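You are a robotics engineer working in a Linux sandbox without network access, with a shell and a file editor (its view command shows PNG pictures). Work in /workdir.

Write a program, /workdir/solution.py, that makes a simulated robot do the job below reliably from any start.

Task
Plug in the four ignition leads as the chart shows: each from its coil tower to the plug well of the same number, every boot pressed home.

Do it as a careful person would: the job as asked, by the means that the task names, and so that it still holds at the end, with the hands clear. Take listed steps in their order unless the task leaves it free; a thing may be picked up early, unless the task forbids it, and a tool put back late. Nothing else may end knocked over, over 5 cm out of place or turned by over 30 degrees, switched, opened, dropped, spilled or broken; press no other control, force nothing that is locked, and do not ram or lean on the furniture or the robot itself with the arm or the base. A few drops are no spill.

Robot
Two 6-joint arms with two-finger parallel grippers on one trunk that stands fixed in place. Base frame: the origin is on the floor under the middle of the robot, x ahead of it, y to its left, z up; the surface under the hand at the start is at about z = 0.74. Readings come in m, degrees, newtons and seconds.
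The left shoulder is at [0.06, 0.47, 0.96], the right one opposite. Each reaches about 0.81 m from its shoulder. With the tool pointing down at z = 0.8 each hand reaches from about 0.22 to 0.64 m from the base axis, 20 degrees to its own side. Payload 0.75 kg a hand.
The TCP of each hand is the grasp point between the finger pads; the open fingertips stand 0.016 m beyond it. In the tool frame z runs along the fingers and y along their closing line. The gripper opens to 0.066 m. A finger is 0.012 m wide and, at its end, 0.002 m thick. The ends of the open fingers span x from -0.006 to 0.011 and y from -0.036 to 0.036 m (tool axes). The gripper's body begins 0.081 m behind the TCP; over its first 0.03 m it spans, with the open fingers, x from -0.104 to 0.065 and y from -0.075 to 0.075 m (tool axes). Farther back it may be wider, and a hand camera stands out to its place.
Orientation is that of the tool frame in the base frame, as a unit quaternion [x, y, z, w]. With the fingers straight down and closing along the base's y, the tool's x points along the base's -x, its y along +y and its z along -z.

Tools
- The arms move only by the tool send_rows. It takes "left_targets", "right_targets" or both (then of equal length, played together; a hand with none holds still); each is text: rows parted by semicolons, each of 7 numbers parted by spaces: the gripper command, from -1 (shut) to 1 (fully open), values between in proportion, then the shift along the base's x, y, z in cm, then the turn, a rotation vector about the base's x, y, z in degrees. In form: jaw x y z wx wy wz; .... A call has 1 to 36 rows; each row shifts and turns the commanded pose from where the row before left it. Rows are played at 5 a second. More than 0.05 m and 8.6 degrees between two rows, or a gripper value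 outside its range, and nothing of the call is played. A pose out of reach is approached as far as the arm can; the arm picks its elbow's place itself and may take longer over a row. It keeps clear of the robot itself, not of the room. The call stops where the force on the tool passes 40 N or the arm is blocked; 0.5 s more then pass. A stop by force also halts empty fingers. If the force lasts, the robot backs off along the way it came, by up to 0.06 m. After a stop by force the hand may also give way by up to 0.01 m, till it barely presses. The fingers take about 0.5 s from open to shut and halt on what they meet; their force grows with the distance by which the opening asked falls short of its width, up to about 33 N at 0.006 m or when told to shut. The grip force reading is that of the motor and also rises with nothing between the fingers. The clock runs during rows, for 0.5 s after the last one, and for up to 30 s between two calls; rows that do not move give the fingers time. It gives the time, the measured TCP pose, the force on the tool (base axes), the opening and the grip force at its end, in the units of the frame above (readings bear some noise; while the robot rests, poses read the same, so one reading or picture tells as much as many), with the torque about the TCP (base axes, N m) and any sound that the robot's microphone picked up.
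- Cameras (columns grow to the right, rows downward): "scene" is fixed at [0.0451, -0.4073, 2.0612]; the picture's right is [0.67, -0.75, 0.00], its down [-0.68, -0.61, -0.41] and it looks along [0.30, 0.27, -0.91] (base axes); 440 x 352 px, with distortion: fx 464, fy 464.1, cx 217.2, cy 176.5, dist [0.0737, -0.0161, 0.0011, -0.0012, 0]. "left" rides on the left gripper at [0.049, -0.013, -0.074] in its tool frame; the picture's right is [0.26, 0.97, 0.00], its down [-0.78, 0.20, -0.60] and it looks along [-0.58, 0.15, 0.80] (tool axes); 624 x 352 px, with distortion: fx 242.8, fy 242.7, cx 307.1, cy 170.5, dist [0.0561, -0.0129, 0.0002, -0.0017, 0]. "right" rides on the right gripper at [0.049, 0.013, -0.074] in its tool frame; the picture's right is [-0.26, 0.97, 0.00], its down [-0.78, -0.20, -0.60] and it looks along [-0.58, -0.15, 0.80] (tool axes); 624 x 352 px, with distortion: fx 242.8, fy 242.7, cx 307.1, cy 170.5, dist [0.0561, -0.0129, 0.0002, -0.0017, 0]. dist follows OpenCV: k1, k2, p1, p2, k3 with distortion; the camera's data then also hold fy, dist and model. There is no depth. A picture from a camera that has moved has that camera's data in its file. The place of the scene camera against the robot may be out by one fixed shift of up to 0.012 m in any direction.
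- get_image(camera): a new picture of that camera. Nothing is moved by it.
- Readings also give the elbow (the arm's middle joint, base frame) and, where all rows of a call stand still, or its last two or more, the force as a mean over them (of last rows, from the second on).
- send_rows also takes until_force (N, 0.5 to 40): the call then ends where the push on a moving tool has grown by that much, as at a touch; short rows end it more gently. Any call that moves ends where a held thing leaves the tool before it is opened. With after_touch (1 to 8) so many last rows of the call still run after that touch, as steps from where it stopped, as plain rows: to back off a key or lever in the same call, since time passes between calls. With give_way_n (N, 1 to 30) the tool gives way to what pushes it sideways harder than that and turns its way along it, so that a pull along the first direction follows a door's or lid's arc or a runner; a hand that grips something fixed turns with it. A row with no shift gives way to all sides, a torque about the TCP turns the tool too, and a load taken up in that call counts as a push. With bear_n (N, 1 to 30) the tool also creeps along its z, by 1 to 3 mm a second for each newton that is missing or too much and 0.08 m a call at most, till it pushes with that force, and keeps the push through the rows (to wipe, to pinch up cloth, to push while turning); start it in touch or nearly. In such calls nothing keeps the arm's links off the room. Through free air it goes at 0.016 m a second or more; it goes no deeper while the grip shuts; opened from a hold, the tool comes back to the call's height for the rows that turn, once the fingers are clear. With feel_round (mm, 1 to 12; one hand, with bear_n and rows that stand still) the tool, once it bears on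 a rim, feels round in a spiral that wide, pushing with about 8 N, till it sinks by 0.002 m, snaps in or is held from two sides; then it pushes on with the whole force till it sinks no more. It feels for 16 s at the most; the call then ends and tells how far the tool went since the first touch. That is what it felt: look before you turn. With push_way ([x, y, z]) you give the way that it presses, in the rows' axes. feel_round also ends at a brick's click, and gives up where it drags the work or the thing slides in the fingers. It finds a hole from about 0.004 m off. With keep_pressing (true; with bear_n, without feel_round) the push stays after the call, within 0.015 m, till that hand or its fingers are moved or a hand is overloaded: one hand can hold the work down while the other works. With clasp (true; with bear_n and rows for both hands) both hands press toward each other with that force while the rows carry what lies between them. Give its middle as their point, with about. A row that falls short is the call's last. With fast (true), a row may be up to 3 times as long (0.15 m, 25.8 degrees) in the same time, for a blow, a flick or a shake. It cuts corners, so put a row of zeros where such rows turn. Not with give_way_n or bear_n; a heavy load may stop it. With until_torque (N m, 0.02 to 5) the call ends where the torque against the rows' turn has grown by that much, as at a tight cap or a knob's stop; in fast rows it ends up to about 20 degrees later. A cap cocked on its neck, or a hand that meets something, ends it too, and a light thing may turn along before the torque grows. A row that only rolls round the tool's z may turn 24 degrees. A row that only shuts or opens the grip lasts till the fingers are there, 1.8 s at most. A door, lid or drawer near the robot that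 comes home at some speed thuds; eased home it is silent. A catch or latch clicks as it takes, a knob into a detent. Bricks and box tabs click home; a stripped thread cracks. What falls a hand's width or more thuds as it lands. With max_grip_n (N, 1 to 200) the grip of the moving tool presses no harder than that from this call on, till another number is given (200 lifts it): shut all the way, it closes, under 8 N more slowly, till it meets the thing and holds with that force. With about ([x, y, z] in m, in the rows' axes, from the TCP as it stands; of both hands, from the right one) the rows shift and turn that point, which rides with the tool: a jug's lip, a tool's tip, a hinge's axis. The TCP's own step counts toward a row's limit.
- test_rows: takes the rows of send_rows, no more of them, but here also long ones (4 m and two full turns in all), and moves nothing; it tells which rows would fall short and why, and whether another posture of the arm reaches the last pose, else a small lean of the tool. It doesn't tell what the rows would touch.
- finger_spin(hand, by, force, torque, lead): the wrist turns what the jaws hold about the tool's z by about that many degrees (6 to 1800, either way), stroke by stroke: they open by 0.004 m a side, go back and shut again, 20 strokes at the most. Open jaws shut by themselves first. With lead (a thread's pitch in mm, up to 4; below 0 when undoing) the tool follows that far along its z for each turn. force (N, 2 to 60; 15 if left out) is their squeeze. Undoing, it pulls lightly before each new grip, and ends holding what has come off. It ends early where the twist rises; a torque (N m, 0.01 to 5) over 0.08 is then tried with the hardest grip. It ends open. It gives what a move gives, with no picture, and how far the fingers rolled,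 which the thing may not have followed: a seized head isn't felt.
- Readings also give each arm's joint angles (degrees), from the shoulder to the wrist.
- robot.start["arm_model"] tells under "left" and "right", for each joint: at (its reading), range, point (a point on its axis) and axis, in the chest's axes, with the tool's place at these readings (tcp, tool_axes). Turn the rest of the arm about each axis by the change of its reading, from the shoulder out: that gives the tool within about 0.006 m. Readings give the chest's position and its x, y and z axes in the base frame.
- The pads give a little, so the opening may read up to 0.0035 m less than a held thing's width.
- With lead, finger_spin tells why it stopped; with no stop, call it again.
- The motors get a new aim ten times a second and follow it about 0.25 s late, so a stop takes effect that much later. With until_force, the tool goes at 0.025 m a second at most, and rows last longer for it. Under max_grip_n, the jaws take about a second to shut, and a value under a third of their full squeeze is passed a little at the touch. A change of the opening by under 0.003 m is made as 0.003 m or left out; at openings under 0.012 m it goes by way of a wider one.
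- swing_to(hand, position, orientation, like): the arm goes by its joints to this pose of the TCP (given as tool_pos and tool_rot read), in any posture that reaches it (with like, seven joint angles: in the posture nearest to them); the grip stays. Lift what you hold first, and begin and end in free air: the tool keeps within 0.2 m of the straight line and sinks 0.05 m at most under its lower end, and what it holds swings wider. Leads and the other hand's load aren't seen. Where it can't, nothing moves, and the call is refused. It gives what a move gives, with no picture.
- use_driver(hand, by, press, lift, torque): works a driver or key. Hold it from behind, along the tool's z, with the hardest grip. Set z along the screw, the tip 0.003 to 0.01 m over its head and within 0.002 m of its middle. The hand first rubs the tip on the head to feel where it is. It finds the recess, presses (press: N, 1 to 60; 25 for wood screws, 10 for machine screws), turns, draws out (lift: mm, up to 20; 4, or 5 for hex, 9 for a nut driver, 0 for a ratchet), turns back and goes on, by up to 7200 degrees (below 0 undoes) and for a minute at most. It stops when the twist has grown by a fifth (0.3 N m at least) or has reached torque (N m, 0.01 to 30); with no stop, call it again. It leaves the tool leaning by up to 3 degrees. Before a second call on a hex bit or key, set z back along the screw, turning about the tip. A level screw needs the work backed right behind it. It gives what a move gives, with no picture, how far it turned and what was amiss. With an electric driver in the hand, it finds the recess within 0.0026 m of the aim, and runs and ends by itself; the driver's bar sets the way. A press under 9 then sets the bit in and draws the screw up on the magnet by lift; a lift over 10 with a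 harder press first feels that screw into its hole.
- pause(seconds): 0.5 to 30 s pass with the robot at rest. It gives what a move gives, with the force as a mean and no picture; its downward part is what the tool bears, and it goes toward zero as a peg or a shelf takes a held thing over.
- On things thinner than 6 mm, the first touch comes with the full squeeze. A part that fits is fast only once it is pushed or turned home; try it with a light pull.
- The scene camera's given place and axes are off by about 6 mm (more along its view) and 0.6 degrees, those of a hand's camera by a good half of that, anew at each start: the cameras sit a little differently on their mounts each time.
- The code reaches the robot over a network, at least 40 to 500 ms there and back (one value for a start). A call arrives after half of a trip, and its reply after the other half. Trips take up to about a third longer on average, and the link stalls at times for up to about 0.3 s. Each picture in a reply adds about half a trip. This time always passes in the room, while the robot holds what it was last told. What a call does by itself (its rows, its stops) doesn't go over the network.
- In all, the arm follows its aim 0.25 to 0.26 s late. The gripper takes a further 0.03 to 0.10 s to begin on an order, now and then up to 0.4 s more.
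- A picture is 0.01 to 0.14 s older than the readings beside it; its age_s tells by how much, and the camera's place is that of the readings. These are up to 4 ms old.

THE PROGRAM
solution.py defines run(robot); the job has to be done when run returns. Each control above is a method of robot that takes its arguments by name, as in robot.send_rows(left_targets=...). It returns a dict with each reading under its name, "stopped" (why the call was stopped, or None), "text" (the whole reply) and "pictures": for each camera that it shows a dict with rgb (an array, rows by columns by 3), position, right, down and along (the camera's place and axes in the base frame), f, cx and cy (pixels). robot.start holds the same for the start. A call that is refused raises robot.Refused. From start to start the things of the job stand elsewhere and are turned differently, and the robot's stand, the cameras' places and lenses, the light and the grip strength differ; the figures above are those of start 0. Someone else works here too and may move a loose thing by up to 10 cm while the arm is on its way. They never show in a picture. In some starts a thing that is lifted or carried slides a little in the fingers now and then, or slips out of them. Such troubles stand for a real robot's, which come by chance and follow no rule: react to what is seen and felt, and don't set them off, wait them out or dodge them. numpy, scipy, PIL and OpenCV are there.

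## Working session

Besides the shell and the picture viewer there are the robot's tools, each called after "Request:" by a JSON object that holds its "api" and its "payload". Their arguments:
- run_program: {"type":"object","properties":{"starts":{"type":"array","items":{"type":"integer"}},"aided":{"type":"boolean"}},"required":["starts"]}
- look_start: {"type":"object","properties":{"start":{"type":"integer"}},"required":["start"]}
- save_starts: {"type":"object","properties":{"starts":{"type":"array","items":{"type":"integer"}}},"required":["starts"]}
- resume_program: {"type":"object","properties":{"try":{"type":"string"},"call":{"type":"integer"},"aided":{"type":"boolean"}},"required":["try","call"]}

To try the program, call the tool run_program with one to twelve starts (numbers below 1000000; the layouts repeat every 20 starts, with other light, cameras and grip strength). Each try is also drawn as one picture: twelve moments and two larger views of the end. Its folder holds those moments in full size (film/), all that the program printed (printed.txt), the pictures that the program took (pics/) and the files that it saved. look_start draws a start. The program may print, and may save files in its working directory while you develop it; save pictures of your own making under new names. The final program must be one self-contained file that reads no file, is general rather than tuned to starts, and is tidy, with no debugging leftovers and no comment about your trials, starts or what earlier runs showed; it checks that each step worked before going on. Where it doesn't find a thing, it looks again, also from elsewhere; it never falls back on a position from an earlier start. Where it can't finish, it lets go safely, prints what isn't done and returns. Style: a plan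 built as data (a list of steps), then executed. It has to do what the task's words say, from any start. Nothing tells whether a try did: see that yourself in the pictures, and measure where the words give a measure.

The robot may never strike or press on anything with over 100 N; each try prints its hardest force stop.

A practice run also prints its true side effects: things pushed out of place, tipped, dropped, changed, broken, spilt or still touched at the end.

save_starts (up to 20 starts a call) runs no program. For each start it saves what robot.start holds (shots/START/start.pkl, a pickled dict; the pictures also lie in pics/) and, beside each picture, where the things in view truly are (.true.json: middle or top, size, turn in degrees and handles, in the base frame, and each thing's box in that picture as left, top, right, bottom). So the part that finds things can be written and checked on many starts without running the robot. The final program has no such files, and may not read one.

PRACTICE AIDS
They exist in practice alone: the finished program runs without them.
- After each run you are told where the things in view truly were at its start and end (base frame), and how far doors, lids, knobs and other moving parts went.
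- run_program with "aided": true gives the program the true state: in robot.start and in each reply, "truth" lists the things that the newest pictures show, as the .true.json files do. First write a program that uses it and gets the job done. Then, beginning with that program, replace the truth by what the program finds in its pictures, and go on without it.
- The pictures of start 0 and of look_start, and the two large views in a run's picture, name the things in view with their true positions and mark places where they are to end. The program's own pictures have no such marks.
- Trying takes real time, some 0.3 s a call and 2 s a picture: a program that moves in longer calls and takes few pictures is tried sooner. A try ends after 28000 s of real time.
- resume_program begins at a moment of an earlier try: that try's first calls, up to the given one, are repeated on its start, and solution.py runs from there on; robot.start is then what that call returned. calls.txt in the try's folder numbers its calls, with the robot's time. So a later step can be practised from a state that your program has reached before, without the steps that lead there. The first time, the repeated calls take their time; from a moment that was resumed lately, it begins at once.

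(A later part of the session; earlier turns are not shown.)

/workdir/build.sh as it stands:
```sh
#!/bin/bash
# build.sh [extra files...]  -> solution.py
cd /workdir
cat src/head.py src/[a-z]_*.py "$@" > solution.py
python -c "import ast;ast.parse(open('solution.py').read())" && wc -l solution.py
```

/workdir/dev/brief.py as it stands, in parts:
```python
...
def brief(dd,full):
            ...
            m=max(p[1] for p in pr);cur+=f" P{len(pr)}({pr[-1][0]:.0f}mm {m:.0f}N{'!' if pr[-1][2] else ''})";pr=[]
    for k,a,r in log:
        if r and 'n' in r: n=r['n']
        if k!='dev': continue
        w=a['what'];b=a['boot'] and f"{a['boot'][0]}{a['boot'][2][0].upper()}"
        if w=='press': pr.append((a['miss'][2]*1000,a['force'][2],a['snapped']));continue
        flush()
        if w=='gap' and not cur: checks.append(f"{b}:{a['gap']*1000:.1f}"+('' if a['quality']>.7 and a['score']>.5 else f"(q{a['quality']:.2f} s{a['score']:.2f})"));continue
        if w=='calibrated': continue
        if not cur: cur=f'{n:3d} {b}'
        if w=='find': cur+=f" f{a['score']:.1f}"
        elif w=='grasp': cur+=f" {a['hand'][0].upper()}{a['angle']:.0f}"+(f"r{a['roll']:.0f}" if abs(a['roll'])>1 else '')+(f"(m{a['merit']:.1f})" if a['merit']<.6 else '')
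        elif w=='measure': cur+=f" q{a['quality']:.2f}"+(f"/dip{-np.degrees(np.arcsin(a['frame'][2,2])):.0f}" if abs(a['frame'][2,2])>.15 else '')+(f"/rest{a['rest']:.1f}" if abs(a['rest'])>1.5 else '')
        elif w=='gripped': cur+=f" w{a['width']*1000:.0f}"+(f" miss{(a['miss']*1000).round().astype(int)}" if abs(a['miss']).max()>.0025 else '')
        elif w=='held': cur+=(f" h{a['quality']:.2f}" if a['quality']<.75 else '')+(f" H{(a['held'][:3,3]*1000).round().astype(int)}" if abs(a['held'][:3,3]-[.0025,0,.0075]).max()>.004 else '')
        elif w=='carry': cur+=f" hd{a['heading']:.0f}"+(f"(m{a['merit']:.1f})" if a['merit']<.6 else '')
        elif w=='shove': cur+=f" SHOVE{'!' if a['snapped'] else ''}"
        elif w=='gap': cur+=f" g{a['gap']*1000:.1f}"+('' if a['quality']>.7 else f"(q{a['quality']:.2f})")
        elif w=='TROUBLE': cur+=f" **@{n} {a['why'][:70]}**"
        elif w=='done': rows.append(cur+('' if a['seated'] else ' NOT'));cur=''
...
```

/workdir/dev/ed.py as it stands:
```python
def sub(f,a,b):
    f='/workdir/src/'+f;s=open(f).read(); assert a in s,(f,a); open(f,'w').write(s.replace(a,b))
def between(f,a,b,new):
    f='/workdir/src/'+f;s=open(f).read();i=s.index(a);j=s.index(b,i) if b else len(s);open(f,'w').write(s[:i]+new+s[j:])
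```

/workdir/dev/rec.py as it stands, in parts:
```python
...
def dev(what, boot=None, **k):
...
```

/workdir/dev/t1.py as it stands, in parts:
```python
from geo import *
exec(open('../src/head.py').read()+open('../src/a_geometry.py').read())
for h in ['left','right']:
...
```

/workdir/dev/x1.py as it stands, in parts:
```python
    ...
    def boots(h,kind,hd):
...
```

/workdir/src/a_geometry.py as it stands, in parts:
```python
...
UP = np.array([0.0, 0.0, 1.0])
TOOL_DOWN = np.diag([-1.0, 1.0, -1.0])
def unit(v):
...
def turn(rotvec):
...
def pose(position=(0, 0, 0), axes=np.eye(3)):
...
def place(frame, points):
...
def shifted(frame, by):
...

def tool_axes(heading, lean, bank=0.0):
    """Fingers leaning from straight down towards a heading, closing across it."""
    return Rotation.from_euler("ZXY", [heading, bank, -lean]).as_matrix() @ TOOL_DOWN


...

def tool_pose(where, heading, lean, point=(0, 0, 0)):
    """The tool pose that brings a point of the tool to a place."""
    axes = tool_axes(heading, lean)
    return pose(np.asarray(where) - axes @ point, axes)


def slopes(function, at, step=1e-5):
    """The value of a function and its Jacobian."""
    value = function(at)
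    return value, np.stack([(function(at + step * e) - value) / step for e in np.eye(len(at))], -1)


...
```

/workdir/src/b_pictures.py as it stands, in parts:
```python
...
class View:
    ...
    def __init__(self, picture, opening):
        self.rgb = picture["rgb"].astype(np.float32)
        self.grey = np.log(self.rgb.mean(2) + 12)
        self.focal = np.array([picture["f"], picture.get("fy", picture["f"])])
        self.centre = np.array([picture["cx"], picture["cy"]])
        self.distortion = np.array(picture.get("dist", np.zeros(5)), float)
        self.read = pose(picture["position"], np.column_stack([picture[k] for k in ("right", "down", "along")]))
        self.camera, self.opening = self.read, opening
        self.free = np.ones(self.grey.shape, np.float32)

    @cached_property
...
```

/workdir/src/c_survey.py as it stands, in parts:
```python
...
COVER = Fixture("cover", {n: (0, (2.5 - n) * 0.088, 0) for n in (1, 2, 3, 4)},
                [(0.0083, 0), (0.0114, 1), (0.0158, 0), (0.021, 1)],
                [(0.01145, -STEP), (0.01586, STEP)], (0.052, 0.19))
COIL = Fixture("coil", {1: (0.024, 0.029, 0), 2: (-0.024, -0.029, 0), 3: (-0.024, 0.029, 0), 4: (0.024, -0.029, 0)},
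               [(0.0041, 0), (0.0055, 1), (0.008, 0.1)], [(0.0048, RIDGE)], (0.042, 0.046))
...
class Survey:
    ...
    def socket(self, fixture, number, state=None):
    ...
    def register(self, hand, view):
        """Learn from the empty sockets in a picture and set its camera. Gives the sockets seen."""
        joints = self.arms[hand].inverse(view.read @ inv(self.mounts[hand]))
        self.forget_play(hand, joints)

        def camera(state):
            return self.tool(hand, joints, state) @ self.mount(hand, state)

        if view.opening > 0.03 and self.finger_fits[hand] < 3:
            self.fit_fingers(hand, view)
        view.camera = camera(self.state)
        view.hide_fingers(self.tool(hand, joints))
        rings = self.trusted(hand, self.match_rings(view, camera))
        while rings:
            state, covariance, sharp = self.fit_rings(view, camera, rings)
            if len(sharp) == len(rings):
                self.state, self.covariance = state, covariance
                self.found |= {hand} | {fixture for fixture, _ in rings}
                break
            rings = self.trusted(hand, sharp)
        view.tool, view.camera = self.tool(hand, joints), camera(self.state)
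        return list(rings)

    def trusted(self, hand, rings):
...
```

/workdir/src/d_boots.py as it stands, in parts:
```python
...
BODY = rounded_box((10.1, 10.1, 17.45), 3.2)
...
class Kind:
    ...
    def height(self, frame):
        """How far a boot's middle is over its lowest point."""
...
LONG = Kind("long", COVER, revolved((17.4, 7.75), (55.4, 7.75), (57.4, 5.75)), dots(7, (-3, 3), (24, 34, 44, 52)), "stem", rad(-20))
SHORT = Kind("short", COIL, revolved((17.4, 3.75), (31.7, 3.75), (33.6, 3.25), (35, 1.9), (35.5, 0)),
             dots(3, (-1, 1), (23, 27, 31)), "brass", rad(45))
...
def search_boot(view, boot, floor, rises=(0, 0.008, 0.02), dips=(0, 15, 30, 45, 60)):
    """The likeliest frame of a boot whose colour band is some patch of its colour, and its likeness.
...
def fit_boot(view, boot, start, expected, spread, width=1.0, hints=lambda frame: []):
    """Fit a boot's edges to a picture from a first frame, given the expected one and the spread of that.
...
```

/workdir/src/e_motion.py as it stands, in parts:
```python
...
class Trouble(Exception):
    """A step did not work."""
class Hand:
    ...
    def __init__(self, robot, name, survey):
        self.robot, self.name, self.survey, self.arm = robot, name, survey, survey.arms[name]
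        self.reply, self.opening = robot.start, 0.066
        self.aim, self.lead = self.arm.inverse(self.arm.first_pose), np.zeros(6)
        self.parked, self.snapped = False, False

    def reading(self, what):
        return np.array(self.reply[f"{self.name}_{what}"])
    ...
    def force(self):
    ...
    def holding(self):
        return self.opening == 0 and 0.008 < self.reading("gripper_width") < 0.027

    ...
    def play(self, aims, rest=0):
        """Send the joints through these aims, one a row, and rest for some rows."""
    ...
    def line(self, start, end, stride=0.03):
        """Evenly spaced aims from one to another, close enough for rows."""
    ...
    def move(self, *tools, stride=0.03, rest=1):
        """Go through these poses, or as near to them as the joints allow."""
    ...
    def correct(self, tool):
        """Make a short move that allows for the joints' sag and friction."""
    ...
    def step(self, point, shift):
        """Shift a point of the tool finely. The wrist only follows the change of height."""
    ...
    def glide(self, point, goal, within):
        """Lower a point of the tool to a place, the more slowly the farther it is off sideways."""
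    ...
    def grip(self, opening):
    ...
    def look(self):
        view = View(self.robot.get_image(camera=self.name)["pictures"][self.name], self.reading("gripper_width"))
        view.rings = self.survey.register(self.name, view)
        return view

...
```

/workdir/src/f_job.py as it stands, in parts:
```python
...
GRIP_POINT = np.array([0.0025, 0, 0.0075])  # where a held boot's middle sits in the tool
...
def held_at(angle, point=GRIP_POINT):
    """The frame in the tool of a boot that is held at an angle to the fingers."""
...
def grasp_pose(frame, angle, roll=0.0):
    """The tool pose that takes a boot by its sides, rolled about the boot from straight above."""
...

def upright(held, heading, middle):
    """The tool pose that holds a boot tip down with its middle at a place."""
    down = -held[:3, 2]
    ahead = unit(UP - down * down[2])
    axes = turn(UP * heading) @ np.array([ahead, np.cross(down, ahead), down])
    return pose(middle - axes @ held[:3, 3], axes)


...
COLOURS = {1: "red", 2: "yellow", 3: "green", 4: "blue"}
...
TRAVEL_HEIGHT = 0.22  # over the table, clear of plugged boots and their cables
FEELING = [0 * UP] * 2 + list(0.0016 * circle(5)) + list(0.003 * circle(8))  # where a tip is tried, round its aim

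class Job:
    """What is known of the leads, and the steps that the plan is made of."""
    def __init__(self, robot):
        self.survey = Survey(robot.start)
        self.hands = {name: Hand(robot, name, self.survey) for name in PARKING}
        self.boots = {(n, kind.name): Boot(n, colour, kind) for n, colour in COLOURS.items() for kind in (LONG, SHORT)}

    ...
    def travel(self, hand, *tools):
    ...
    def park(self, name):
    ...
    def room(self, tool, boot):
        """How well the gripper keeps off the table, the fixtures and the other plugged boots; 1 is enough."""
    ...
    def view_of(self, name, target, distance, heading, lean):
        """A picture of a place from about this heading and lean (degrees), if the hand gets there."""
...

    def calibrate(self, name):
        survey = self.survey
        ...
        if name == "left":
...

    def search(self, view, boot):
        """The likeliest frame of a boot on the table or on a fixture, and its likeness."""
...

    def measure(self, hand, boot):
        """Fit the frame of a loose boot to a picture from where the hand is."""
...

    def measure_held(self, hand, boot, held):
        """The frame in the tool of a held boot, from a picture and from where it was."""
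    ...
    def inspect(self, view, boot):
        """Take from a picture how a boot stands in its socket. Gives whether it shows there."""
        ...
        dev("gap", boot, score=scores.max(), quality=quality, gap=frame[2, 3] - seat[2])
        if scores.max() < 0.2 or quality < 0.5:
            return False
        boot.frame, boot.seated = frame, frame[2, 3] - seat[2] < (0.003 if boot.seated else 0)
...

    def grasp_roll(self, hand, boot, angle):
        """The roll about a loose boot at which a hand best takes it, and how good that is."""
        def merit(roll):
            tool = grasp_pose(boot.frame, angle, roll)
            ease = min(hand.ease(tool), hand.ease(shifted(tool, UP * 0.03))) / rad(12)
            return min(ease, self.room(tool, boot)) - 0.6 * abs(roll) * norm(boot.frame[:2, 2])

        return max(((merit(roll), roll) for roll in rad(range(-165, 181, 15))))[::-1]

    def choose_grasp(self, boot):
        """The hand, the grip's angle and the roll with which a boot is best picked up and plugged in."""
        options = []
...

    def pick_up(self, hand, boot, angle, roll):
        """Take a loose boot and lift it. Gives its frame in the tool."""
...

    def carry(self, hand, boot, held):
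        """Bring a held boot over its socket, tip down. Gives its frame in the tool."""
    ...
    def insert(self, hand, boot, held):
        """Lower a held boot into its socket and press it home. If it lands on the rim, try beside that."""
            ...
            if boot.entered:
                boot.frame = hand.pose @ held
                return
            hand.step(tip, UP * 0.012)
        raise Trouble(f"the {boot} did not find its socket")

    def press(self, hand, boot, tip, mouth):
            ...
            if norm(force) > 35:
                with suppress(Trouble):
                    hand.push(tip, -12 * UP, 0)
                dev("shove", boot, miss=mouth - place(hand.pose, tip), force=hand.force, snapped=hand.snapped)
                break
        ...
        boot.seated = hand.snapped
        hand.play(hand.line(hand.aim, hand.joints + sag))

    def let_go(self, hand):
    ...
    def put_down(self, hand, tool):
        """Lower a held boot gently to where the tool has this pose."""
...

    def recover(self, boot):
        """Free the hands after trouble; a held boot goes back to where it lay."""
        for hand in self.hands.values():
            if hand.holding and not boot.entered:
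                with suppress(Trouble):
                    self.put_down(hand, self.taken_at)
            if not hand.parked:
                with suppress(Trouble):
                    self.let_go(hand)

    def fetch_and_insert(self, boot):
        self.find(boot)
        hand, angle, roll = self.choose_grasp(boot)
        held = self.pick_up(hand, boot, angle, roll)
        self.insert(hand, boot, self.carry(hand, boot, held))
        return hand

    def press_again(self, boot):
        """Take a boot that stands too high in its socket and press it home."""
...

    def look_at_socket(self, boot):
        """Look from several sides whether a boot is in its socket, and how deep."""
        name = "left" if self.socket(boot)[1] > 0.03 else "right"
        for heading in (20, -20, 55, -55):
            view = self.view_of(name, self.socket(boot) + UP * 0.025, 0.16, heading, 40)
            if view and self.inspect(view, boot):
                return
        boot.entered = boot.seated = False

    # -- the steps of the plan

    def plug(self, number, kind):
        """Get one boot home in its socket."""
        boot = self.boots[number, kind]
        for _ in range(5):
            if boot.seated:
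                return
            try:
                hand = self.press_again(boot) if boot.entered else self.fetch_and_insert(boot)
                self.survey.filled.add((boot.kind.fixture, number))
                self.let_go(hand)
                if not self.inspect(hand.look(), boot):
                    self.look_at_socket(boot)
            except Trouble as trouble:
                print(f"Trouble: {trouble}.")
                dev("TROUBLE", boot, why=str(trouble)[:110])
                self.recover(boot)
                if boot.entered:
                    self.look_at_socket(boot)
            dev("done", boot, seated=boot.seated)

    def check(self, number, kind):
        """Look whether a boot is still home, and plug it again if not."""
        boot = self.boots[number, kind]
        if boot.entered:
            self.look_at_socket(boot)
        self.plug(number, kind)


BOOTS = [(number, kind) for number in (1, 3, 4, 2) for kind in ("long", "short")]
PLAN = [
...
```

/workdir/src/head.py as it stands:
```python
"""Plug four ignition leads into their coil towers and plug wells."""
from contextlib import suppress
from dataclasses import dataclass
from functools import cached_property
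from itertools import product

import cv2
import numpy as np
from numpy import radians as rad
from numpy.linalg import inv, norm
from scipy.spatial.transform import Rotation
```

```bash
cd /workdir/dev && cp -r ../src ../tmp/src_016 && python - <<'E'
from ed import *
between('a_geometry.py','def tool_axes(','def slopes(','''def tool_pose(where, heading, lean, point=(0, 0, 0)):
    """The pose that brings a point of the tool to a place, the fingers leaning from straight down towards a heading."""
    axes = turn(UP * heading) @ turn([0, -lean, 0]) @ TOOL_DOWN
    return pose(np.asarray(where) - axes @ point, axes)


''')
sub('e_motion.py','0.008 < self.reading("gripper_width") < 0.027','0.008 < self.reading("gripper_width") < 0.031')
sub('b_pictures.py','''        self.camera, self.opening = self.read, opening
''','''        self.camera, self.opening = self.read, opening
        self.tool, self.rings = None, []  # set by the survey
''')
sub('c_survey.py','''"""Learn from the empty sockets in a picture and set its camera. Gives the sockets seen."""''','''"""Learn from the empty sockets in a picture, and set where it was taken from."""''')
sub('c_survey.py','''        view.tool, view.camera = self.tool(hand, joints), camera(self.state)
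        return list(rings)
''','''        view.tool, view.camera, view.rings = self.tool(hand, joints), camera(self.state), list(rings)
''')
sub('e_motion.py','view.rings = self.survey.register(self.name, view)','self.survey.register(self.name, view)')
sub('e_motion.py','''        self.parked, self.snapped = False, False
''','''        self.parked, self.snapped = False, False
        self.taken_at = None  # the pose at which the held boot was picked up
''')
between('f_job.py','    def calibrate(self, name):','    def search(self, view, boot):','''    def locate(self, name, fixture, distance, heading):
        """Look round the place where a fixture should be till its sockets show."""
        middle = self.survey.frame(fixture)[:3, 3]
        for lean, x, y in product((20, 5), (0, -0.08, 0.08), (0, -0.08, 0.08)):
            self.view_of(name, middle + [x, y, 0], distance, heading, lean)
            if {name, fixture} <= self.survey.found:
                return
        raise Trouble(f"the {fixture.name} is nowhere to be seen")

    def calibrate(self, name):
        """Learn a hand's errors from close looks at the sockets."""
        useful = 0
        for fixture, numbers, *stance in SIGHTS[name] * 2:
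            view = self.view_of(name, np.mean([self.survey.socket(fixture, n) for n in numbers], 0), *stance)
            useful += bool(view and view.rings)
            dev("sight", None, rings=view and len(view.rings))
            if useful == len(SIGHTS[name]):
                return
        if useful < 2:
            raise Trouble(f"the sockets do not show clearly to the {name} hand")

    def lookouts(self, boot):
        """Places on the table to look at for a boot, each with a heading, the likeliest first."""
        middle = self.survey.frame(COVER)[:3, 3] * [1, 1, 0] + UP * self.survey.table
        likely = middle + ([-0.16, 0.17, 0] if boot.kind is LONG else [-0.12, -0.36, 0])
        if boot.frame is not None:
            likely = np.r_[boot.frame[:2, 3], self.survey.table]
            yield likely, -40 * np.sign(likely[1])
        places = [middle + [x, y, 0] for x in (-0.28, -0.19, -0.1, 0, 0.1) for y in (-0.38, -0.1, 0.18)]
        places.sort(key=lambda spot: norm((spot - likely) * [1, 0.7, 0]))
        yield from ((spot, 0) for spot in places[:4])
        yield from product(places, (-60, 60))
        yield from ((spot, 0) for spot in places[4:])

    def find(self, boot):
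        """Look over the table till a loose boot shows, and make sure of it from near by."""
        for spot, heading in self.lookouts(boot):
            name = "left" if spot[1] > 0.05 else "right"
            view = self.view_of(name, spot, 0.29, heading, 10)
            if view is None:
                continue
            for other in self.boots.values():
                frame, score = search_boot(view, other, self.survey.table, [0], [0])
                if score > 0.3 and not other.entered:
                    other.frame = frame
            frame, score = self.search(view, boot)
            dev("find", boot, score=score, spot=spot, frame=frame)
            if score > 0.08:
                towards = frame[:3, 3] - view.camera[:3, 3]
                view = self.view_of(name, frame[:3, 3], 0.18, np.clip(np.degrees(np.arctan2(*towards[1::-1])), -70, 70), 5)
                if view and self.measure(view, boot):
                    return
        raise Trouble(f"the {boot} is nowhere to be seen")

''')
between('f_job.py','    def measure(self, hand, boot):','    def measure_held(','''    def measure(self, view, boot):
        """Fit the frame of a loose boot to a picture. Gives whether it shows clearly."""
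        def resting(frame):
            return [(frame[2, 3] - boot.kind.height(frame) - self.survey.table) / 0.0015]

        frame, score = self.search(view, boot)
        if score < 0.15:
            dev("unseen", boot, score=score)
            return False
        frame, quality = fit_boot(view, boot, frame, frame, np.r_[[0.008] * 3, rad([15, 15])], hints=resting)
        dev("measure", boot, score=score, quality=quality, frame=frame, rest=resting(frame)[0] * 1.5, roll=np.degrees(fit_boot.last[0][5]))
        if quality > 0.45:
            boot.frame = frame
        return quality > 0.45

''')
sub('f_job.py','''        if scores.max() < 0.2 or quality < 0.5:
            return False''','''        if scores.max() < 0.2 or quality < (0.4 if boot.seated else 0.5):
            return False''')
between('f_job.py','    def grasp_roll(','    def choose_grasp(','''    def grasp_roll(self, hand, boot, angle):
        """The roll about a loose boot at which a hand best takes it, and how good that is."""
        def merit(roll):
            tool = grasp_pose(boot.frame, angle, roll)
            ease = min(hand.ease(tool), hand.ease(backed_off(tool, 0.03))) / rad(12)
            on_corners = 2 * np.prod(tool[:3, 1] @ boot.frame[:3, :2])
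            return min(ease, self.room(tool, boot)) - 0.6 * abs(roll) * norm(boot.frame[:2, 2]) - 0.5 * on_corners**4

        return max(((merit(roll), roll) for roll in rad(range(-165, 181, 15))))[::-1]

''')
sub('f_job.py','def upright(held','''def way_out(tool):
    """The steepest way up that keeps a boot between the open fingers."""
    return unit(UP - tool[:3, 1] * tool[2, 1])


def backed_off(tool, distance):
    return shifted(tool, distance * way_out(tool))


def upright(held''')
between('f_job.py','    def pick_up(','    def carry(','''    def approach(self, boot):
        """Bring the better hand close over a loose boot. Gives the hand and the grip's angle and roll."""
        for _ in range(3):
            hand, angle, roll = self.choose_grasp(boot)
            planned = boot.frame
            self.travel(hand, backed_off(grasp_pose(planned, angle, roll), 0.09))
            if not self.measure(hand.look(), boot):
                break
            hand.move(backed_off(grasp_pose(boot.frame, angle, roll), 0.042), stride=0.02)
            if not self.measure(hand.look(), boot):
                break
            if norm((boot.frame - planned)[:3, 3]) < 0.015 and boot.frame[:3, 2] @ planned[:3, 2] > 0.97:
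                return hand, angle, roll
        raise Trouble(f"the {boot} is not where it was")

    def pick_up(self, hand, boot, angle, roll):
        """Take a loose boot from close over it and lift it. Gives its frame in the tool."""
        tool, middle = grasp_pose(boot.frame, angle, roll), boot.frame[:3, 3]
        out = way_out(tool)
        hand.correct(backed_off(tool, 0.032))
        hand.glide(GRIP_POINT, middle + 0.02 * out, 0.0015)
        hand.opening = 0.006 + np.ptp(place(inv(tool) @ boot.frame, BODY)[:, 1])
        for _ in range(7):
            miss = middle - place(hand.pose, GRIP_POINT)
            if miss @ out > -0.001 or hand.force[2] > 8:
                break
            hand.step(GRIP_POINT, 0.7 * (miss - out * (miss @ out)) + out * max(miss @ out, -0.006))
        hand.grip(0)
        hand.taken_at = hand.pose
        dev("gripped", boot, miss=miss, width=hand.reading("gripper_width"), force=hand.force)
        if not hand.holding:
            raise Trouble(f"the fingers missed the {boot}")
        held = held_at(angle, place(inv(hand.pose), middle) * [1, 0, 1])
        hand.move(shifted(hand.pose, UP * 0.07), stride=0.02)
        return self.measure_held(hand, boot, held)

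''')
sub('f_job.py','''                boot.frame = hand.pose @ held
                return
''','''                boot.frame = hand.pose @ held
                self.survey.filled.add((boot.kind.fixture, boot.number))
                return
''')
sub('f_job.py','''        hand.play(hand.line(hand.aim, hand.joints + sag))
''','''        with suppress(Trouble):
            hand.play(hand.line(hand.aim, hand.joints + sag))
''')
between('f_job.py','    def recover(self, boot):','    def press_again(','''    def recover(self, boot):
        """Free the hands after trouble; a held boot goes back to where it lay."""
        for hand in self.hands.values():
            if hand.holding and not boot.entered:
                with suppress(Trouble):
                    self.put_down(hand, hand.taken_at)
            if not hand.parked:
                with suppress(Trouble):
                    self.let_go(hand)

    def fetch_and_insert(self, boot):
        self.find(boot)
        hand, angle, roll = self.approach(boot)
        held = self.pick_up(hand, boot, angle, roll)
        self.insert(hand, boot, self.carry(hand, boot, held))
        return hand

''')
between('f_job.py','    def look_at_socket(',None,'''    def look_at_socket(self, boot):
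        """Look from several sides whether a boot is in its socket, and how deep."""
        name, boot.entered = "left" if self.socket(boot)[1] > 0.03 else "right", True
        for heading in (20, -20, 55, -55):
            view = self.view_of(name, self.socket(boot) + UP * 0.025, 0.16, heading, 40)
            if view and self.inspect(view, boot):
                return
        boot.entered = boot.seated = False
        self.survey.filled.discard((boot.kind.fixture, boot.number))

    def plug(self, number, kind):
        """Get one boot home in its socket."""
        boot = self.boots[number, kind]
        for _ in range(ATTEMPTS):
            try:
                if boot.entered:
                    self.look_at_socket(boot)
                if not boot.seated:
                    hand = self.press_again(boot) if boot.entered else self.fetch_and_insert(boot)
                    self.let_go(hand)
                    if not self.inspect(hand.look(), boot):
                        continue
                    dev("done", boot, seated=boot.seated)
                if boot.seated:
                    return
            except Trouble as trouble:
                print(f"Trouble: {trouble}.")
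                dev("TROUBLE", boot, why=str(trouble)[:110])
                self.recover(boot)
                dev("done", boot, seated=boot.seated)

    def check(self, number, kind):
        """Look whether a boot is still home, and plug it again if not."""
        self.boots[number, kind].entered = True
        self.plug(number, kind)


BOOTS = [(number, kind) for number in (1, 3, 4, 2) for kind in (LONG, SHORT)]
PLAN = [
    (Job.locate, "left", COVER, 0.34, -10),
    (Job.calibrate, "left"),
    (Job.locate, "right", COIL, 0.26, 15),
    (Job.calibrate, "right"),
    *[(Job.plug, *boot) for boot in BOOTS],
    *[(Job.check, number, kind) for kind in (LONG, SHORT) for number in COLOURS],
]


def run(robot):
    job = Job(robot)
    try:
        for step, *arguments in PLAN:
            step(job, *arguments)
    except Trouble as trouble:
        print(f"Giving up: {trouble}.")
    for name in job.hands:
        with suppress(Trouble):
            job.park(name)
    for boot in job.boots.values():
        if not boot.seated:
            print(f"Not done: the {boot} is not home.")
''')
sub('f_job.py','{(n, kind.name): Boot','{(n, kind): Boot')
sub('f_job.py','''FEELING = [''','''ATTEMPTS = 6
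SIGHTS = {  # the close looks that calibrate a hand: fixture, sockets, and the view's distance, heading and lean
    "left": [(COVER, (1, 2), 0.2, -70, 25), (COVER, (1, 2), 0.17, 25, 10), (COVER, (2,), 0.15, 0, 45),
             (COVER, (2, 3), 0.22, -30, 0)],
    "right": [(COVER, (4,), 0.16, 0, 35), (COIL, (1, 2), 0.16, -40, 10), (COIL, (1, 2), 0.16, 70, 30)],
}
FEELING = [''')
sub('f_job.py','self.view_of(name, middle + [x, y, 0], distance, heading, lean)','self.view_of(name, middle + [x, y + 0.04 * (fixture is COIL), 0], distance, heading, lean)')
s=open('brief.py').read()
s=s.replace("if w=='calibrated': continue","if w=='calibrated': continue\n        if w=='sight':\n            if not a['rings']: checks.append('NOSIGHT')\n            continue")
open('brief.py','w').write(s)
E
cd .. && ./build.sh dev/rec.py
```

```text
1289 solution.py
```

```bash
cd /workdir/dev && python - <<'E'
from ed import *
sub('f_job.py','middle + [x, y + 0.04 * (fixture is COIL), 0]','middle + [x, y, 0]')
E
cd .. && ./build.sh dev/rec.py && python -m pyflakes solution.py 2>&1 | head
```

```text
1289 solution.py
python3.13: No module named pyflakes
```

Request:
{"api": "run_program", "payload": {"starts": [4,5,6,7,10,11]}}

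```text
start 4: the program ran to its end; ended at 523 s after 430 calls; force stops 0; side effects: none; picture: runs/017_start4/film.png
truly, at the start (base frame, m): red ignition lead middle [0.392, -0.124, 0.744]; red long boot middle [0.395, 0.217, 0.75], turned -92.0 degrees; red short boot middle [0.388, -0.453, 0.75], turned 86.0 degrees; yellow ignition lead middle [0.301, -0.069, 0.744]; yellow long boot middle [0.296, 0.252, 0.75], turned -85.0 degrees; yellow short boot middle [0.307, -0.378, 0.75], turned -136.0 degrees; green ignition lead middle [0.449, -0.062, 0.745]; green long boot middle [0.463, 0.178, 0.75], turned -94.0 degrees; green short boot middle [0.435, -0.291, 0.75], turned -103.0 degrees; blue ignition lead middle [0.352, -0.06, 0.745]; blue long boot middle [0.342, 0.166, 0.75], turned -91.0 degrees; blue short boot middle [0.362, -0.274, 0.75], turned 86.0 degrees; lead chart middle [0.754, 0.045, 0.873], turned -92.0 degrees
truly, at the end (base frame, m): red ignition lead middle [0.591, -0.077, 0.958]; red long boot middle [0.565, 0.135, 0.806], turned -9.0 degrees; red short boot middle [0.589, -0.275, 0.821], turned 136.0 degrees; yellow ignition lead middle [0.564, -0.15, 0.951]; yellow long boot middle [0.565, 0.047, 0.805], turned -19.0 degrees; yellow short boot middle [0.541, -0.333, 0.821], turned 136.0 degrees; green ignition lead middle [0.567, -0.16, 0.931]; green long boot middle [0.565, -0.041, 0.805], turned -34.0 degrees; green short boot middle [0.541, -0.275, 0.821], turned -135.0 degrees; blue ignition lead middle [0.577, -0.231, 0.927]; blue long boot middle [0.565, -0.129, 0.806], turned -20.0 degrees; blue short boot middle [0.589, -0.333, 0.821], turned 136.0 degrees

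start 5: the program ran to its end; ended at 853 s after 576 calls; force stops 9, the hardest at 56 N; side effects: none; picture: runs/017_start5/film.png
truly, at the start (base frame, m): red ignition lead middle [0.327, 0.076, 0.744]; red long boot middle [0.319, 0.417, 0.75], turned -90.0 degrees; red short boot middle [0.334, -0.253, 0.75], turned 88.0 degrees; yellow ignition lead middle [0.268, 0.08, 0.744]; yellow long boot middle [0.278, 0.401, 0.75], turned -88.0 degrees; yellow short boot middle [0.259, -0.23, 0.75], turned -138.0 degrees; green ignition lead middle [0.394, -0.028, 0.745]; green long boot middle [0.395, 0.212, 0.751], turned -86.0 degrees; green short boot middle [0.396, -0.258, 0.75], turned -69.0 degrees; blue ignition lead middle [0.396, 0.103, 0.745]; blue long boot middle [0.372, 0.327, 0.75], turned -175.0 degrees; blue short boot middle [0.415, -0.11, 0.75], turned 88.0 degrees
truly, at the end (base frame, m): red ignition lead middle [0.515, 0.115, 0.948]; red long boot middle [0.515, 0.285, 0.805], turned 0.0 degrees; red short boot middle [0.539, -0.125, 0.821], turned 146.0 degrees; yellow ignition lead middle [0.512, -0.003, 0.95]; yellow long boot middle [0.515, 0.197, 0.805], turned -10.0 degrees; yellow short boot middle [0.491, -0.183, 0.821], turned 145.0 degrees; green ignition lead middle [0.493, -0.009, 0.927]; green long boot middle [0.515, 0.109, 0.805], turned -15.0 degrees; green short boot middle [0.491, -0.126, 0.821], turned -166.0 degrees; blue ignition lead middle [0.495, -0.086, 0.91]; blue long boot middle [0.515, 0.021, 0.805], turned -20.0 degrees; blue short boot middle [0.539, -0.183, 0.821], turned -125.0 degrees
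Trouble: the left arm fell short: stopped in row 6 (left hand): the force on the tool passed its limit at 40 N (the readings are from after the stop); the commanded pose is now the measured one.

start 6: the program ran to its end; ended at 556 s after 409 calls; force stops 0; side effects: none; picture: runs/017_start6/film.png
truly, at the start (base frame, m): red ignition lead middle [0.39, 0.105, 0.744]; red long boot middle [0.419, 0.445, 0.75], turned -96.0 degrees; red short boot middle [0.361, -0.223, 0.75], turned 86.0 degrees; yellow ignition lead middle [0.322, 0.144, 0.744]; yellow long boot middle [0.345, 0.464, 0.75], turned -90.0 degrees; yellow short boot middle [0.3, -0.165, 0.75], turned -141.0 degrees; green ignition lead middle [0.426, 0.036, 0.745]; green long boot middle [0.436, 0.277, 0.75], turned -93.0 degrees; green short boot middle [0.416, -0.193, 0.75], turned -103.0 degrees; blue ignition lead middle [0.357, 0.074, 0.745]; blue long boot middle [0.361, 0.3, 0.75], turned -94.0 degrees; blue short boot middle [0.352, -0.14, 0.75], turned 82.0 degrees
truly, at the end (base frame, m): red ignition lead middle [0.599, 0.079, 0.958]; red long boot middle [0.565, 0.285, 0.805], turned 0.0 degrees; red short boot middle [0.589, -0.125, 0.821], turned -126.0 degrees; yellow ignition lead middle [0.583, 0.002, 0.948]; yellow long boot middle [0.565, 0.197, 0.806], turned -5.0 degrees; yellow short boot middle [0.541, -0.183, 0.821], turned -125.0 degrees; green ignition lead middle [0.566, -0.02, 0.927]; green long boot middle [0.565, 0.109, 0.805], turned -9.0 degrees; green short boot middle [0.541, -0.126, 0.821], turned 100.0 degrees; blue ignition lead middle [0.576, -0.079, 0.927]; blue long boot middle [0.565, 0.021, 0.805], turned -19.0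 degrees; blue short boot middle [0.589, -0.183, 0.821], turned 145.0 degrees
Trouble: the short boot 2 (yellow) is not where it was.

start 7: the program ran to its end; ended at 562 s after 400 calls; force stops 0; side effects: none; picture: runs/017_start7/film.png
truly, at the start (base frame, m): red ignition lead middle [0.416, 0.013, 0.744]; red long boot middle [0.447, 0.353, 0.75], turned -92.0 degrees; red short boot middle [0.39, -0.315, 0.75], turned 83.0 degrees; yellow ignition lead middle [0.309, 0.045, 0.744]; yellow long boot middle [0.306, 0.366, 0.75], turned -85.0 degrees; yellow short boot middle [0.313, -0.264, 0.75], turned -136.0 degrees; green ignition lead middle [0.441, -0.035, 0.745]; green long boot middle [0.451, 0.206, 0.75], turned -90.0 degrees; green short boot middle [0.432, -0.264, 0.75], turned 90.0 degrees; blue ignition lead middle [0.358, 0.035, 0.745]; blue long boot middle [0.349, 0.261, 0.75], turned -91.0 degrees; blue short boot middle [0.366, -0.18, 0.75], turned 86.0 degrees
truly, at the end (base frame, m): red ignition lead middle [0.592, 0.025, 0.958]; red long boot middle [0.565, 0.235, 0.806], turned -5.0 degrees; red short boot middle [0.589, -0.175, 0.821], turned 140.0 degrees; yellow ignition lead middle [0.574, -0.051, 0.95]; yellow long boot middle [0.565, 0.147, 0.805], turned -10.0 degrees; yellow short boot middle [0.541, -0.233, 0.821], turned 141.0 degrees; green ignition lead middle [0.568, -0.062, 0.93]; green long boot middle [0.565, 0.059, 0.805], turned -19.0 degrees; green short boot middle [0.541, -0.175, 0.822], turned -130.0 degrees; blue ignition lead middle [0.576, -0.129, 0.928]; blue long boot middle [0.565, -0.029, 0.805], turned -29.0 degrees; blue short boot middle [0.589, -0.233, 0.821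], turned -134.0 degrees

start 10: the program ran to its end; ended at 916 s after 774 calls; force stops 13, the hardest at 54 N; side effects: none; picture: runs/017_start10/film.png
truly, at the start (base frame, m): red ignition lead middle [0.429, -0.057, 0.744]; red long boot middle [0.381, 0.279, 0.75], turned -85.0 degrees; red short boot middle [0.481, -0.38, 0.75], turned -81.0 degrees; yellow ignition lead middle [0.3, -0.047, 0.744]; yellow long boot middle [0.295, 0.274, 0.75], turned -85.0 degrees; yellow short boot middle [0.306, -0.357, 0.75], turned -136.0 degrees; green ignition lead middle [0.451, -0.03, 0.747]; green long boot middle [0.455, 0.211, 0.75], turned -100.0 degrees; green short boot middle [0.436, -0.259, 0.751], turned -97.0 degrees; blue ignition lead middle [0.351, -0.099, 0.745]; blue long boot middle [0.353, 0.127, 0.75], turned -94.0 degrees; blue short boot middle [0.347, -0.313, 0.75], turned 83.0 degrees
truly, at the end (base frame, m): red ignition lead middle [0.596, -0.099, 0.858]; red long boot middle [0.565, 0.135, 0.805], turned -10.0 degrees; red short boot middle [0.589, -0.275, 0.821], turned 136.0 degrees; yellow ignition lead middle [0.562, -0.15, 0.952]; yellow long boot middle [0.565, 0.047, 0.805], turned -20.0 degrees; yellow short boot middle [0.541, -0.333, 0.821], turned 135.0 degrees; green ignition lead middle [0.57, -0.14, 0.85]; green long boot middle [0.565, -0.041, 0.805], turned -25.0 degrees; green short boot middle [0.541, -0.274, 0.821], turned 136.0 degrees; blue ignition lead middle [0.582, -0.233, 0.929]; blue long boot middle [0.565, -0.129, 0.809], turned -22.0 degrees; blue short boot middle [0.589, -0.333, 0.821], turned 135.0 degrees
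Trouble: the right arm fell short: stopped in row 1 (right hand): the force on the tool passed its limit at 43 N (the readings are from after the stop); the commanded pose is now the measured one.
Not done: the long boot 4 (blue) is not home.

start 11: the program ran to its end; ended at 1249 s after 844 calls; force stops 20, the hardest at 49 N; side effects: none; picture: runs/017_start11/film.png
truly, at the start (base frame, m): red ignition lead middle [0.417, -0.078, 0.745]; red long boot middle [0.384, 0.258, 0.75], turned -82.0 degrees; red short boot middle [0.423, -0.406, 0.75], turned -78.0 degrees; yellow ignition lead middle [0.263, -0.159, 0.744]; yellow long boot middle [0.263, 0.162, 0.75], turned -86.0 degrees; yellow short boot middle [0.264, -0.468, 0.75], turned -137.0 degrees; green ignition lead middle [0.417, -0.141, 0.747]; green long boot middle [0.427, 0.098, 0.757], turned 4.0 degrees; green short boot middle [0.37, -0.363, 0.751], turned -118.0 degrees; blue ignition lead middle [0.312, -0.111, 0.745]; blue long boot middle [0.303, 0.115, 0.75], turned -91.0 degrees; blue short boot middle [0.319, -0.325, 0.75], turned 86.0 degrees; lead chart middle [0.754, -0.18, 0.873], turned -79.0 degrees
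truly, at the end (base frame, m): red ignition lead middle [0.547, -0.08, 0.856]; red long boot middle [0.515, 0.135, 0.805], turned -19.0 degrees; red short boot middle [0.539, -0.275, 0.821], turned -136.0 degrees; yellow ignition lead middle [0.477, -0.161, 0.933]; yellow long boot middle [0.515, 0.047, 0.807], turned -19.0 degrees; yellow short boot middle [0.491, -0.333, 0.821], turned 137.0 degrees; green ignition lead middle [0.536, -0.139, 0.836]; green long boot middle [0.628, 0.037, 0.765], turned 106.0 degrees; green short boot middle [0.491, -0.275, 0.821], turned -30.0 degrees; blue ignition lead middle [0.511, -0.197, 0.875]; blue long boot middle [0.515, -0.129, 0.809], turned -23.0 degrees; blue short boot middle [0.539, -0.332, 0.821], turned -135.0 degrees
Trouble: the right arm fell short: out of reach.
Trouble: the long boot 3 (green) is not where it was.
Trouble: the long boot 3 (green) is not where it was.
Trouble: the left arm fell short: out of reach.
Trouble: the long boot 3 (green) is not where it was.
Trouble: the left arm fell short: stopped in row 15 (left hand): the arm was blocked; the commanded pose is now the measured one.
Trouble: the right arm fell short: out of reach.
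Trouble: the right arm fell short: out of reach.
Trouble: the left arm fell short: out of reach.
Trouble: the right arm fell short: out of reach.
Trouble: the right arm fell short: out of reach.
Trouble: the right arm fell short: stopped in row 5 (right hand): the force on the tool passed its limit at 40 N (the readings are from after the stop); the commanded pose is now the measured one.
Not done: the long boot 3 (green) is not home.
Not done: the long boot 4 (blue) is not home.
```

```bash
cd /workdir && python dev/brief.py 17 -a
```

```text
== 017_start4 checks 1L:0.3 2L:0.4 3L:-1.8 4L:-0.3 1S:-0.7(q0.63 s1.00) 2S:-1.7(q0.48 s0.73) 3S:-0.9(q0.60 s1.00) 4S:-0.9
 23 1L f0.9 q0.89/rest-1.6 L52 q0.89 q0.89 w13 hd-10 P13(38mm 21N!) g0.0
 70 1S f0.0 f0.5 q0.90 R52 q0.92 q0.92 w13 hd45 P11(18mm 23N!) g-1.0
114 3L f0.0 f0.9 q0.87 L52r-15(m-0.4) q0.86 q0.89 w13 miss[ 1  0 -4] hd-35 P13(38mm 13N!) g-0.9
164 3S f0.8 q0.91/dip25 R52 q0.89/dip24 q0.89/dip24 w13 hd45 P13(19mm 26N!) g-1.3
208 4L f0.9 q0.89 R46(m0.5) q0.92/rest-3.1 q0.93/rest-3.4 w13 hd-20 P13(39mm 13N!) g-1.3
252 4S f0.9 q0.92/dip35 R52r-15 q0.89/dip35 q0.91/dip35 w13 hd45 P12(18mm 23N!) g-1.1
295 2L f0.0 f0.0 f0.9 q0.87 L52 q0.89 q0.90 w13 hd-20 P13(39mm 20N!) g-0.8
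346 2S f0.0 f0.0 f0.0 f0.6 q0.88 R52 q0.90 q0.89 w13 hd45 P5(4mm 15N) P5(4mm 16N) P11(18mm 23N!) g-1.0(q0.69)
== 017_start5 checks 1L:1.2 2L:0.0 3L:-0.4 4L:0.4 1S:0.1(q0.62 s0.16) 1S:0.3(q0.65 s0.54) 2S:-0.8(q0.49 s0.99) 3S:-0.9(q0.61 s1.00) 4S:-0.7
 23 1L f1.0 q0.92 L52 q0.93/rest1.7 q0.93 w13 hd0 P16(39mm 24N!) g-0.4
 69 1S f0.0 f0.6 q0.90 R52 q0.91 q0.92 w13 hd60 P4(3mm 16N) P5(3mm 16N) P4(1mm 15N) P7(1mm 17N) P14(19mm 28N!) g-1.2
167 3L f1.0 q0.86 L68 q0.76 q0.76 w13 hd-15 P15(40mm 23N!) g-0.8
214 3S f0.7 q0.83/dip35 R52 q0.78/dip36 q0.80/dip35 w13 hd15 P8(18mm 17N!) g-1.4(q0.65)
252 4L f0.8 q0.92 L52 q0.93 q0.93 w13 hd-20 P19(39mm 20N!) g-1.9
301 4S f0.1 f0.8 q0.83/dip51/rest1.5 R52 q0.87/dip51 q0.88/dip51 w13 hd55 P5(3mm 17N) P12(19mm 25N!) g-1.4
360 2L f0.9 q0.93/rest1.7 L52 q0.92/rest1.9 q0.93 w13 hd-10 P12(39mm 19N!) g-0.5
400 2S f0.1 f0.0 f0.0 f0.0 f0.1 f0.0 f0.0 f0.1 UNSEEN f0.0 f0.1 UNSEEN f0.1 f0.2 UNSEEN f0.0 f0.1 UNSEEN f0.0 f0.0 f0.0 f0.2 UNSEEN f0.0 f0.0 f0.1 UNSEEN f0.0 f0.0 f0.2 q0.39/dip-9 **@462 the left arm fell short: stopped in row 6 (left hand): the force on th** NOT
473 2S f0.1 UNSEEN f0.0 f0.1 q0.40/rest7.4 f0.0 f0.1 UNSEEN f0.0 f0.0 f0.0 f0.4 f0.0 f0.0 f0.0 f0.0 f0.0 f0.1 q0.40/rest12.1 f0.9 q0.84 R52 q0.90 q0.88 w13 hd55 P10(18mm 18N!) g-1.2
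== 017_start6 checks 1L:0.1 2L:0.4 3L:-0.2 4L:-1.0 1S:-0.5 2S:0.1(q0.55 s1.00) 3S:-1.1(q0.69 s1.00) 4S:-0.0
 23 1L f0.8 q0.91 L52 q0.93 q0.93 w14 hd0 P13(40mm 18N!) g-1.2
 67 1S f0.0 f0.7 q0.85 R52 q0.83 q0.81 w14 hd55 P11(18mm 20N!) g-1.4
111 3L f0.9 q0.93 L52 q0.93 q0.94 w14 hd-10 P14(38mm 19N!) g-0.5
158 3S f0.7 q0.90/dip30 R52 q0.92/dip30 q0.93/dip30 w14 hd10 P9(17mm 14N!) g-0.8
196 4L f0.8 q0.93 L52 q0.93 q0.93 w14 hd-20 P13(40mm 19N!) g-0.7
243 4S f0.8 q0.90/dip34 R52r-15 q0.88/dip34 q0.91/dip34 w14 hd55 P8(18mm 16N!) g-1.0
281 2L f0.9 q0.92 L52 q0.93 q0.93 w14 hd-5 P14(39mm 13N!) g-0.1
327 2S f0.0 f0.0 f0.0 f0.7 q0.90 R52 q0.91 q0.58/dip38/rest1.7 R52 q0.90 q0.91 R52 q0.91 q0.53/dip37/rest2.7 **@347 the short boot 2 (yellow) is not where it was** NOT
351 2S f0.7 q0.91 R52 q0.91 q0.91 w14 hd55 P12(18mm 26N!) g-0.9
== 017_start7 checks 1L:0.8 2L:-0.1 3L:-0.0 4L:-0.7 1S:-0.1 2S:0.0(q0.59 s0.98) 3S:0.2(q0.59 s1.00) 4S:-0.2
 23 1L f0.7 q0.94 L52 q0.94 q0.94 w13 hd-5 P12(38mm 22N!) g0.3
 72 1S f0.0 f0.6 q0.90 R52 q0.90/rest1.7 q0.91 w13 hd50 P11(18mm 28N!) g-0.7
115 3L f1.0 q0.92 L68 q0.95 q0.93 w13 hd-20 P14(39mm 15N!) g-0.9
159 3S f0.0 f0.1 q0.89/dip24 R68 q0.89/dip24 q0.92/dip24 w13 hd50 P5(4mm 20N) P10(17mm 24N!) g0.1
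211 4L f1.0 q0.94 L52 q0.95 q0.94 w13 hd-30 P15(39mm 15N!) g-1.0
259 4S f0.9 q0.92/dip36 R52r30 q0.89/dip36 q0.92/dip36 w13 hd45 P9(18mm 23N!) g-0.7
298 2L f0.9 q0.93 L52 q0.93/rest1.6 q0.94/rest1.7 w13 hd-10 P13(39mm 13N!) g-1.0
340 2S f0.0 f0.0 f0.0 f0.6 q0.90 R52 q0.91 q0.90 w13 hd50 P8(18mm 18N!) g-1.0(q0.69)
== 017_start10 checks 1S:11.1 3L:14.9(q0.74 s0.41) 4L:9.2 4L:7.5 4L:8.0 4L:7.3 4L:7.3 1L:0.2 2L:-0.4 3L:0.3 4L:4.8 4L:4.7 4L:3.5 4L:3.6 4L:3.4 4L:3.2 1S:0.3 2S:0.0(q0.43 s0.72) 3S:-0.5(q0.59 s0.70) 4S:-0.3
 23 1L f1.0 q0.93 L52 q0.93 q0.92 w13 hd-10 P15(39mm 18N!) g-0.9
 69 1S f0.8 q0.89 R76 q0.91 q0.91 w13 hd60 P6(4mm 17N) P5(4mm 16N) P12(6mm 36N) SHOVE g9.6 NOT
142 1S P6(17mm 17N!) g-0.8
154 3L f0.5 q0.82 L76r-15(m-0.3) q0.85 q0.83 w13 hd-35 P9(25mm 28N) SHOVE g14.1 NOT
203 3L H[5 1 1] P14(39mm 31N!) g-0.5
222 3S f0.0 f0.7 q0.89 R52 q0.92/rest1.7 q0.92 w13 hd45 P10(17mm 20N!) g-0.9
264 4L f0.9 q0.92 R52 q0.90 q0.89 w13 hd-20 P20(30mm 36N) SHOVE g8.9 NOT
330 4L P14(31mm 38N) SHOVE g6.9 NOT
358 4L P13(32mm 36N) SHOVE g7.1 NOT
385 4L P13(33mm 36N) SHOVE g6.6 NOT
412 4L P14(34mm 36N) SHOVE g6.5 NOT
440 4L P14(34mm 36N) SHOVE g4.1 NOT
460 4S f0.8 q0.92/dip35 R52r-15 q0.90/dip36 q0.92/dip36 w13 hd45 P10(17mm 24N!) g-0.5
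504 2L f0.0 f0.0 f1.0 q0.91 L52 q0.93 q0.93 w13 hd-20 P14(40mm 21N!) g-1.0
554 2S f0.1 f0.0 f0.0 f0.0 f0.7 q0.88 R52 q0.91 q0.89 w13 hd45 P11(18mm 26N!) g-1.7(q0.59)
619 4L P11(36mm 35N) SHOVE g3.7 NOT
644 4L P13(36mm 37N) SHOVE g2.9 NOT
671 4L P13(36mm 37N) SHOVE g2.9 NOT
698 4L P12(36mm 36N) SHOVE g2.7 NOT
724 4L P13(36mm 33N) **@737 the right arm fell short: stopped in row 1 (right hand): the force on ** NOT
749 4L P12(36mm 35N) SHOVE g2.7 NOT
== 017_start11 checks 4L:4.6 4L:3.8 4L:3.5 4L:4.2 4L:3.1 1L:-0.1 2L:1.0 3L:23.3(q0.21 s0.00) 3L:15.7(q0.35 s0.09) 3L:-2.5(q0.27 s0.00) 3L:17.5(q0.39 s0.09) 4L:5.4 4L:3.3 4L:5.0 4L:4.3 4L:2.6 4L:4.2 1S:-0.5(q0.75 s0.36) 2S:-0.0(q0.47 s1.00) 3S:-0.2(q0.59 s1.00) 4S:0.4
 29 1L f0.7 q0.87 L68 q0.90 q0.92 w13 hd-20 P14(39mm 15N!) g-0.8
 76 1S f0.8 q0.82 R52 q0.87 q0.87 w13 miss[ 1 -2 -6] H[ 0  0 13] hd45 H[ 0  0 13] H[ 0  0 13] P5(4mm 21N) H[ 0  0 13] P11(17mm 21N!) g-1.5
123 3L f0.0 f0.0 f0.0 f0.3 UNSEEN f0.0 f0.0 f0.0 f0.0 f0.0 f0.0 f0.6 q0.93 R68(m-1.0) **@149 the right arm fell short: out of reach** NOT
154 3L f1.0 q0.91 R68(m-1.0) UNSEEN **@159 the long boot 3 (green) is not where it was** NOT
164 3L f0.9 q0.91 R68(m-1.0) UNSEEN **@169 the long boot 3 (green) is not where it was** NOT
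174 3L f1.0 q0.91 L68(m-1.0) **@177 the left arm fell short: out of reach** NOT
181 3L f0.9 q0.92 L68(m-1.0) UNSEEN **@185 the long boot 3 (green) is not where it was** NOT
189 3L f0.7 **@192 the left arm fell short: stopped in row 15 (left hand): the arm was bl** NOT
197 3S f0.9 q0.72/dip29/rest18.6 R76 q0.46/dip33/rest13.9 q0.50/dip33/rest16.8 w13 hd60 P11(18mm 22N!) g-0.9
239 4L f0.9 q0.90 R52 q0.92/rest-1.7 q0.92/rest-2.5 w13 hd-20 P20(35mm 35N) SHOVE g4.1 NOT
300 4L P14(37mm 38N) SHOVE g3.7 NOT
328 4L P13(37mm 38N) SHOVE g3.0 NOT
355 4L P11(37mm 36N) SHOVE g3.9 NOT
380 4L P12(37mm 35N) SHOVE g2.4 NOT
406 4L P13(37mm 37N) SHOVE g2.9 NOT
425 4S f0.0 f1.0 q0.93/dip35 R52r30 q0.90/dip36 q0.93/dip36/rest-1.6 w13 hd45 P5(3mm 16N) P14(19mm 35N!) g-1.4
482 2L f0.8 q0.86 L52 q0.88/rest-1.6 q0.89 w13 hd-20 P13(38mm 22N!) g-0.0
527 2S f0.5 q0.90 R52 q0.90 q0.91 w13 hd45 P15(18mm 37N!) g-0.8(q0.67)
587 3L f0.3 q0.88/dip28 R52r15(m-1.0) **@591 the right arm fell short: out of reach** NOT
596 3L f0.0 f0.5 q0.70/dip28 R52r15(m-1.0) **@603 the right arm fell short: out of reach** NOT
608 3L f0.1 f0.5 q0.58/dip15/rest-3.2 L52(m-1.0) **@614 the left arm fell short: out of reach** NOT
620 3L f0.1 f0.5 q0.92/dip28 R52r15(m-0.9) **@627 the right arm fell short: out of reach** NOT
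632 3L f0.0 f0.6 f0.1 f0.4 q0.67/dip28 R52r15(m-0.9) **@646 the right arm fell short: out of reach** NOT
651 3L f0.0 f0.5 UNSEEN f0.1 f0.4 UNSEEN f0.0 f0.0 f0.1 **@677 the right arm fell short: stopped in row 5 (right hand): the force on ** NOT
689 4L P12(36mm 35N) SHOVE g3.0 NOT
715 4L P12(36mm 35N) SHOVE g4.5 NOT
741 4L P13(37mm 37N) SHOVE g3.8 NOT
768 4L P12(37mm 36N) SHOVE g2.9 NOT
794 4L P12(37mm 36N) SHOVE g3.6 NOT
820 4L h0.56 H[ 3 -2 12] P8(32mm 35N) SHOVE g3.2(q0.65) NOT
```

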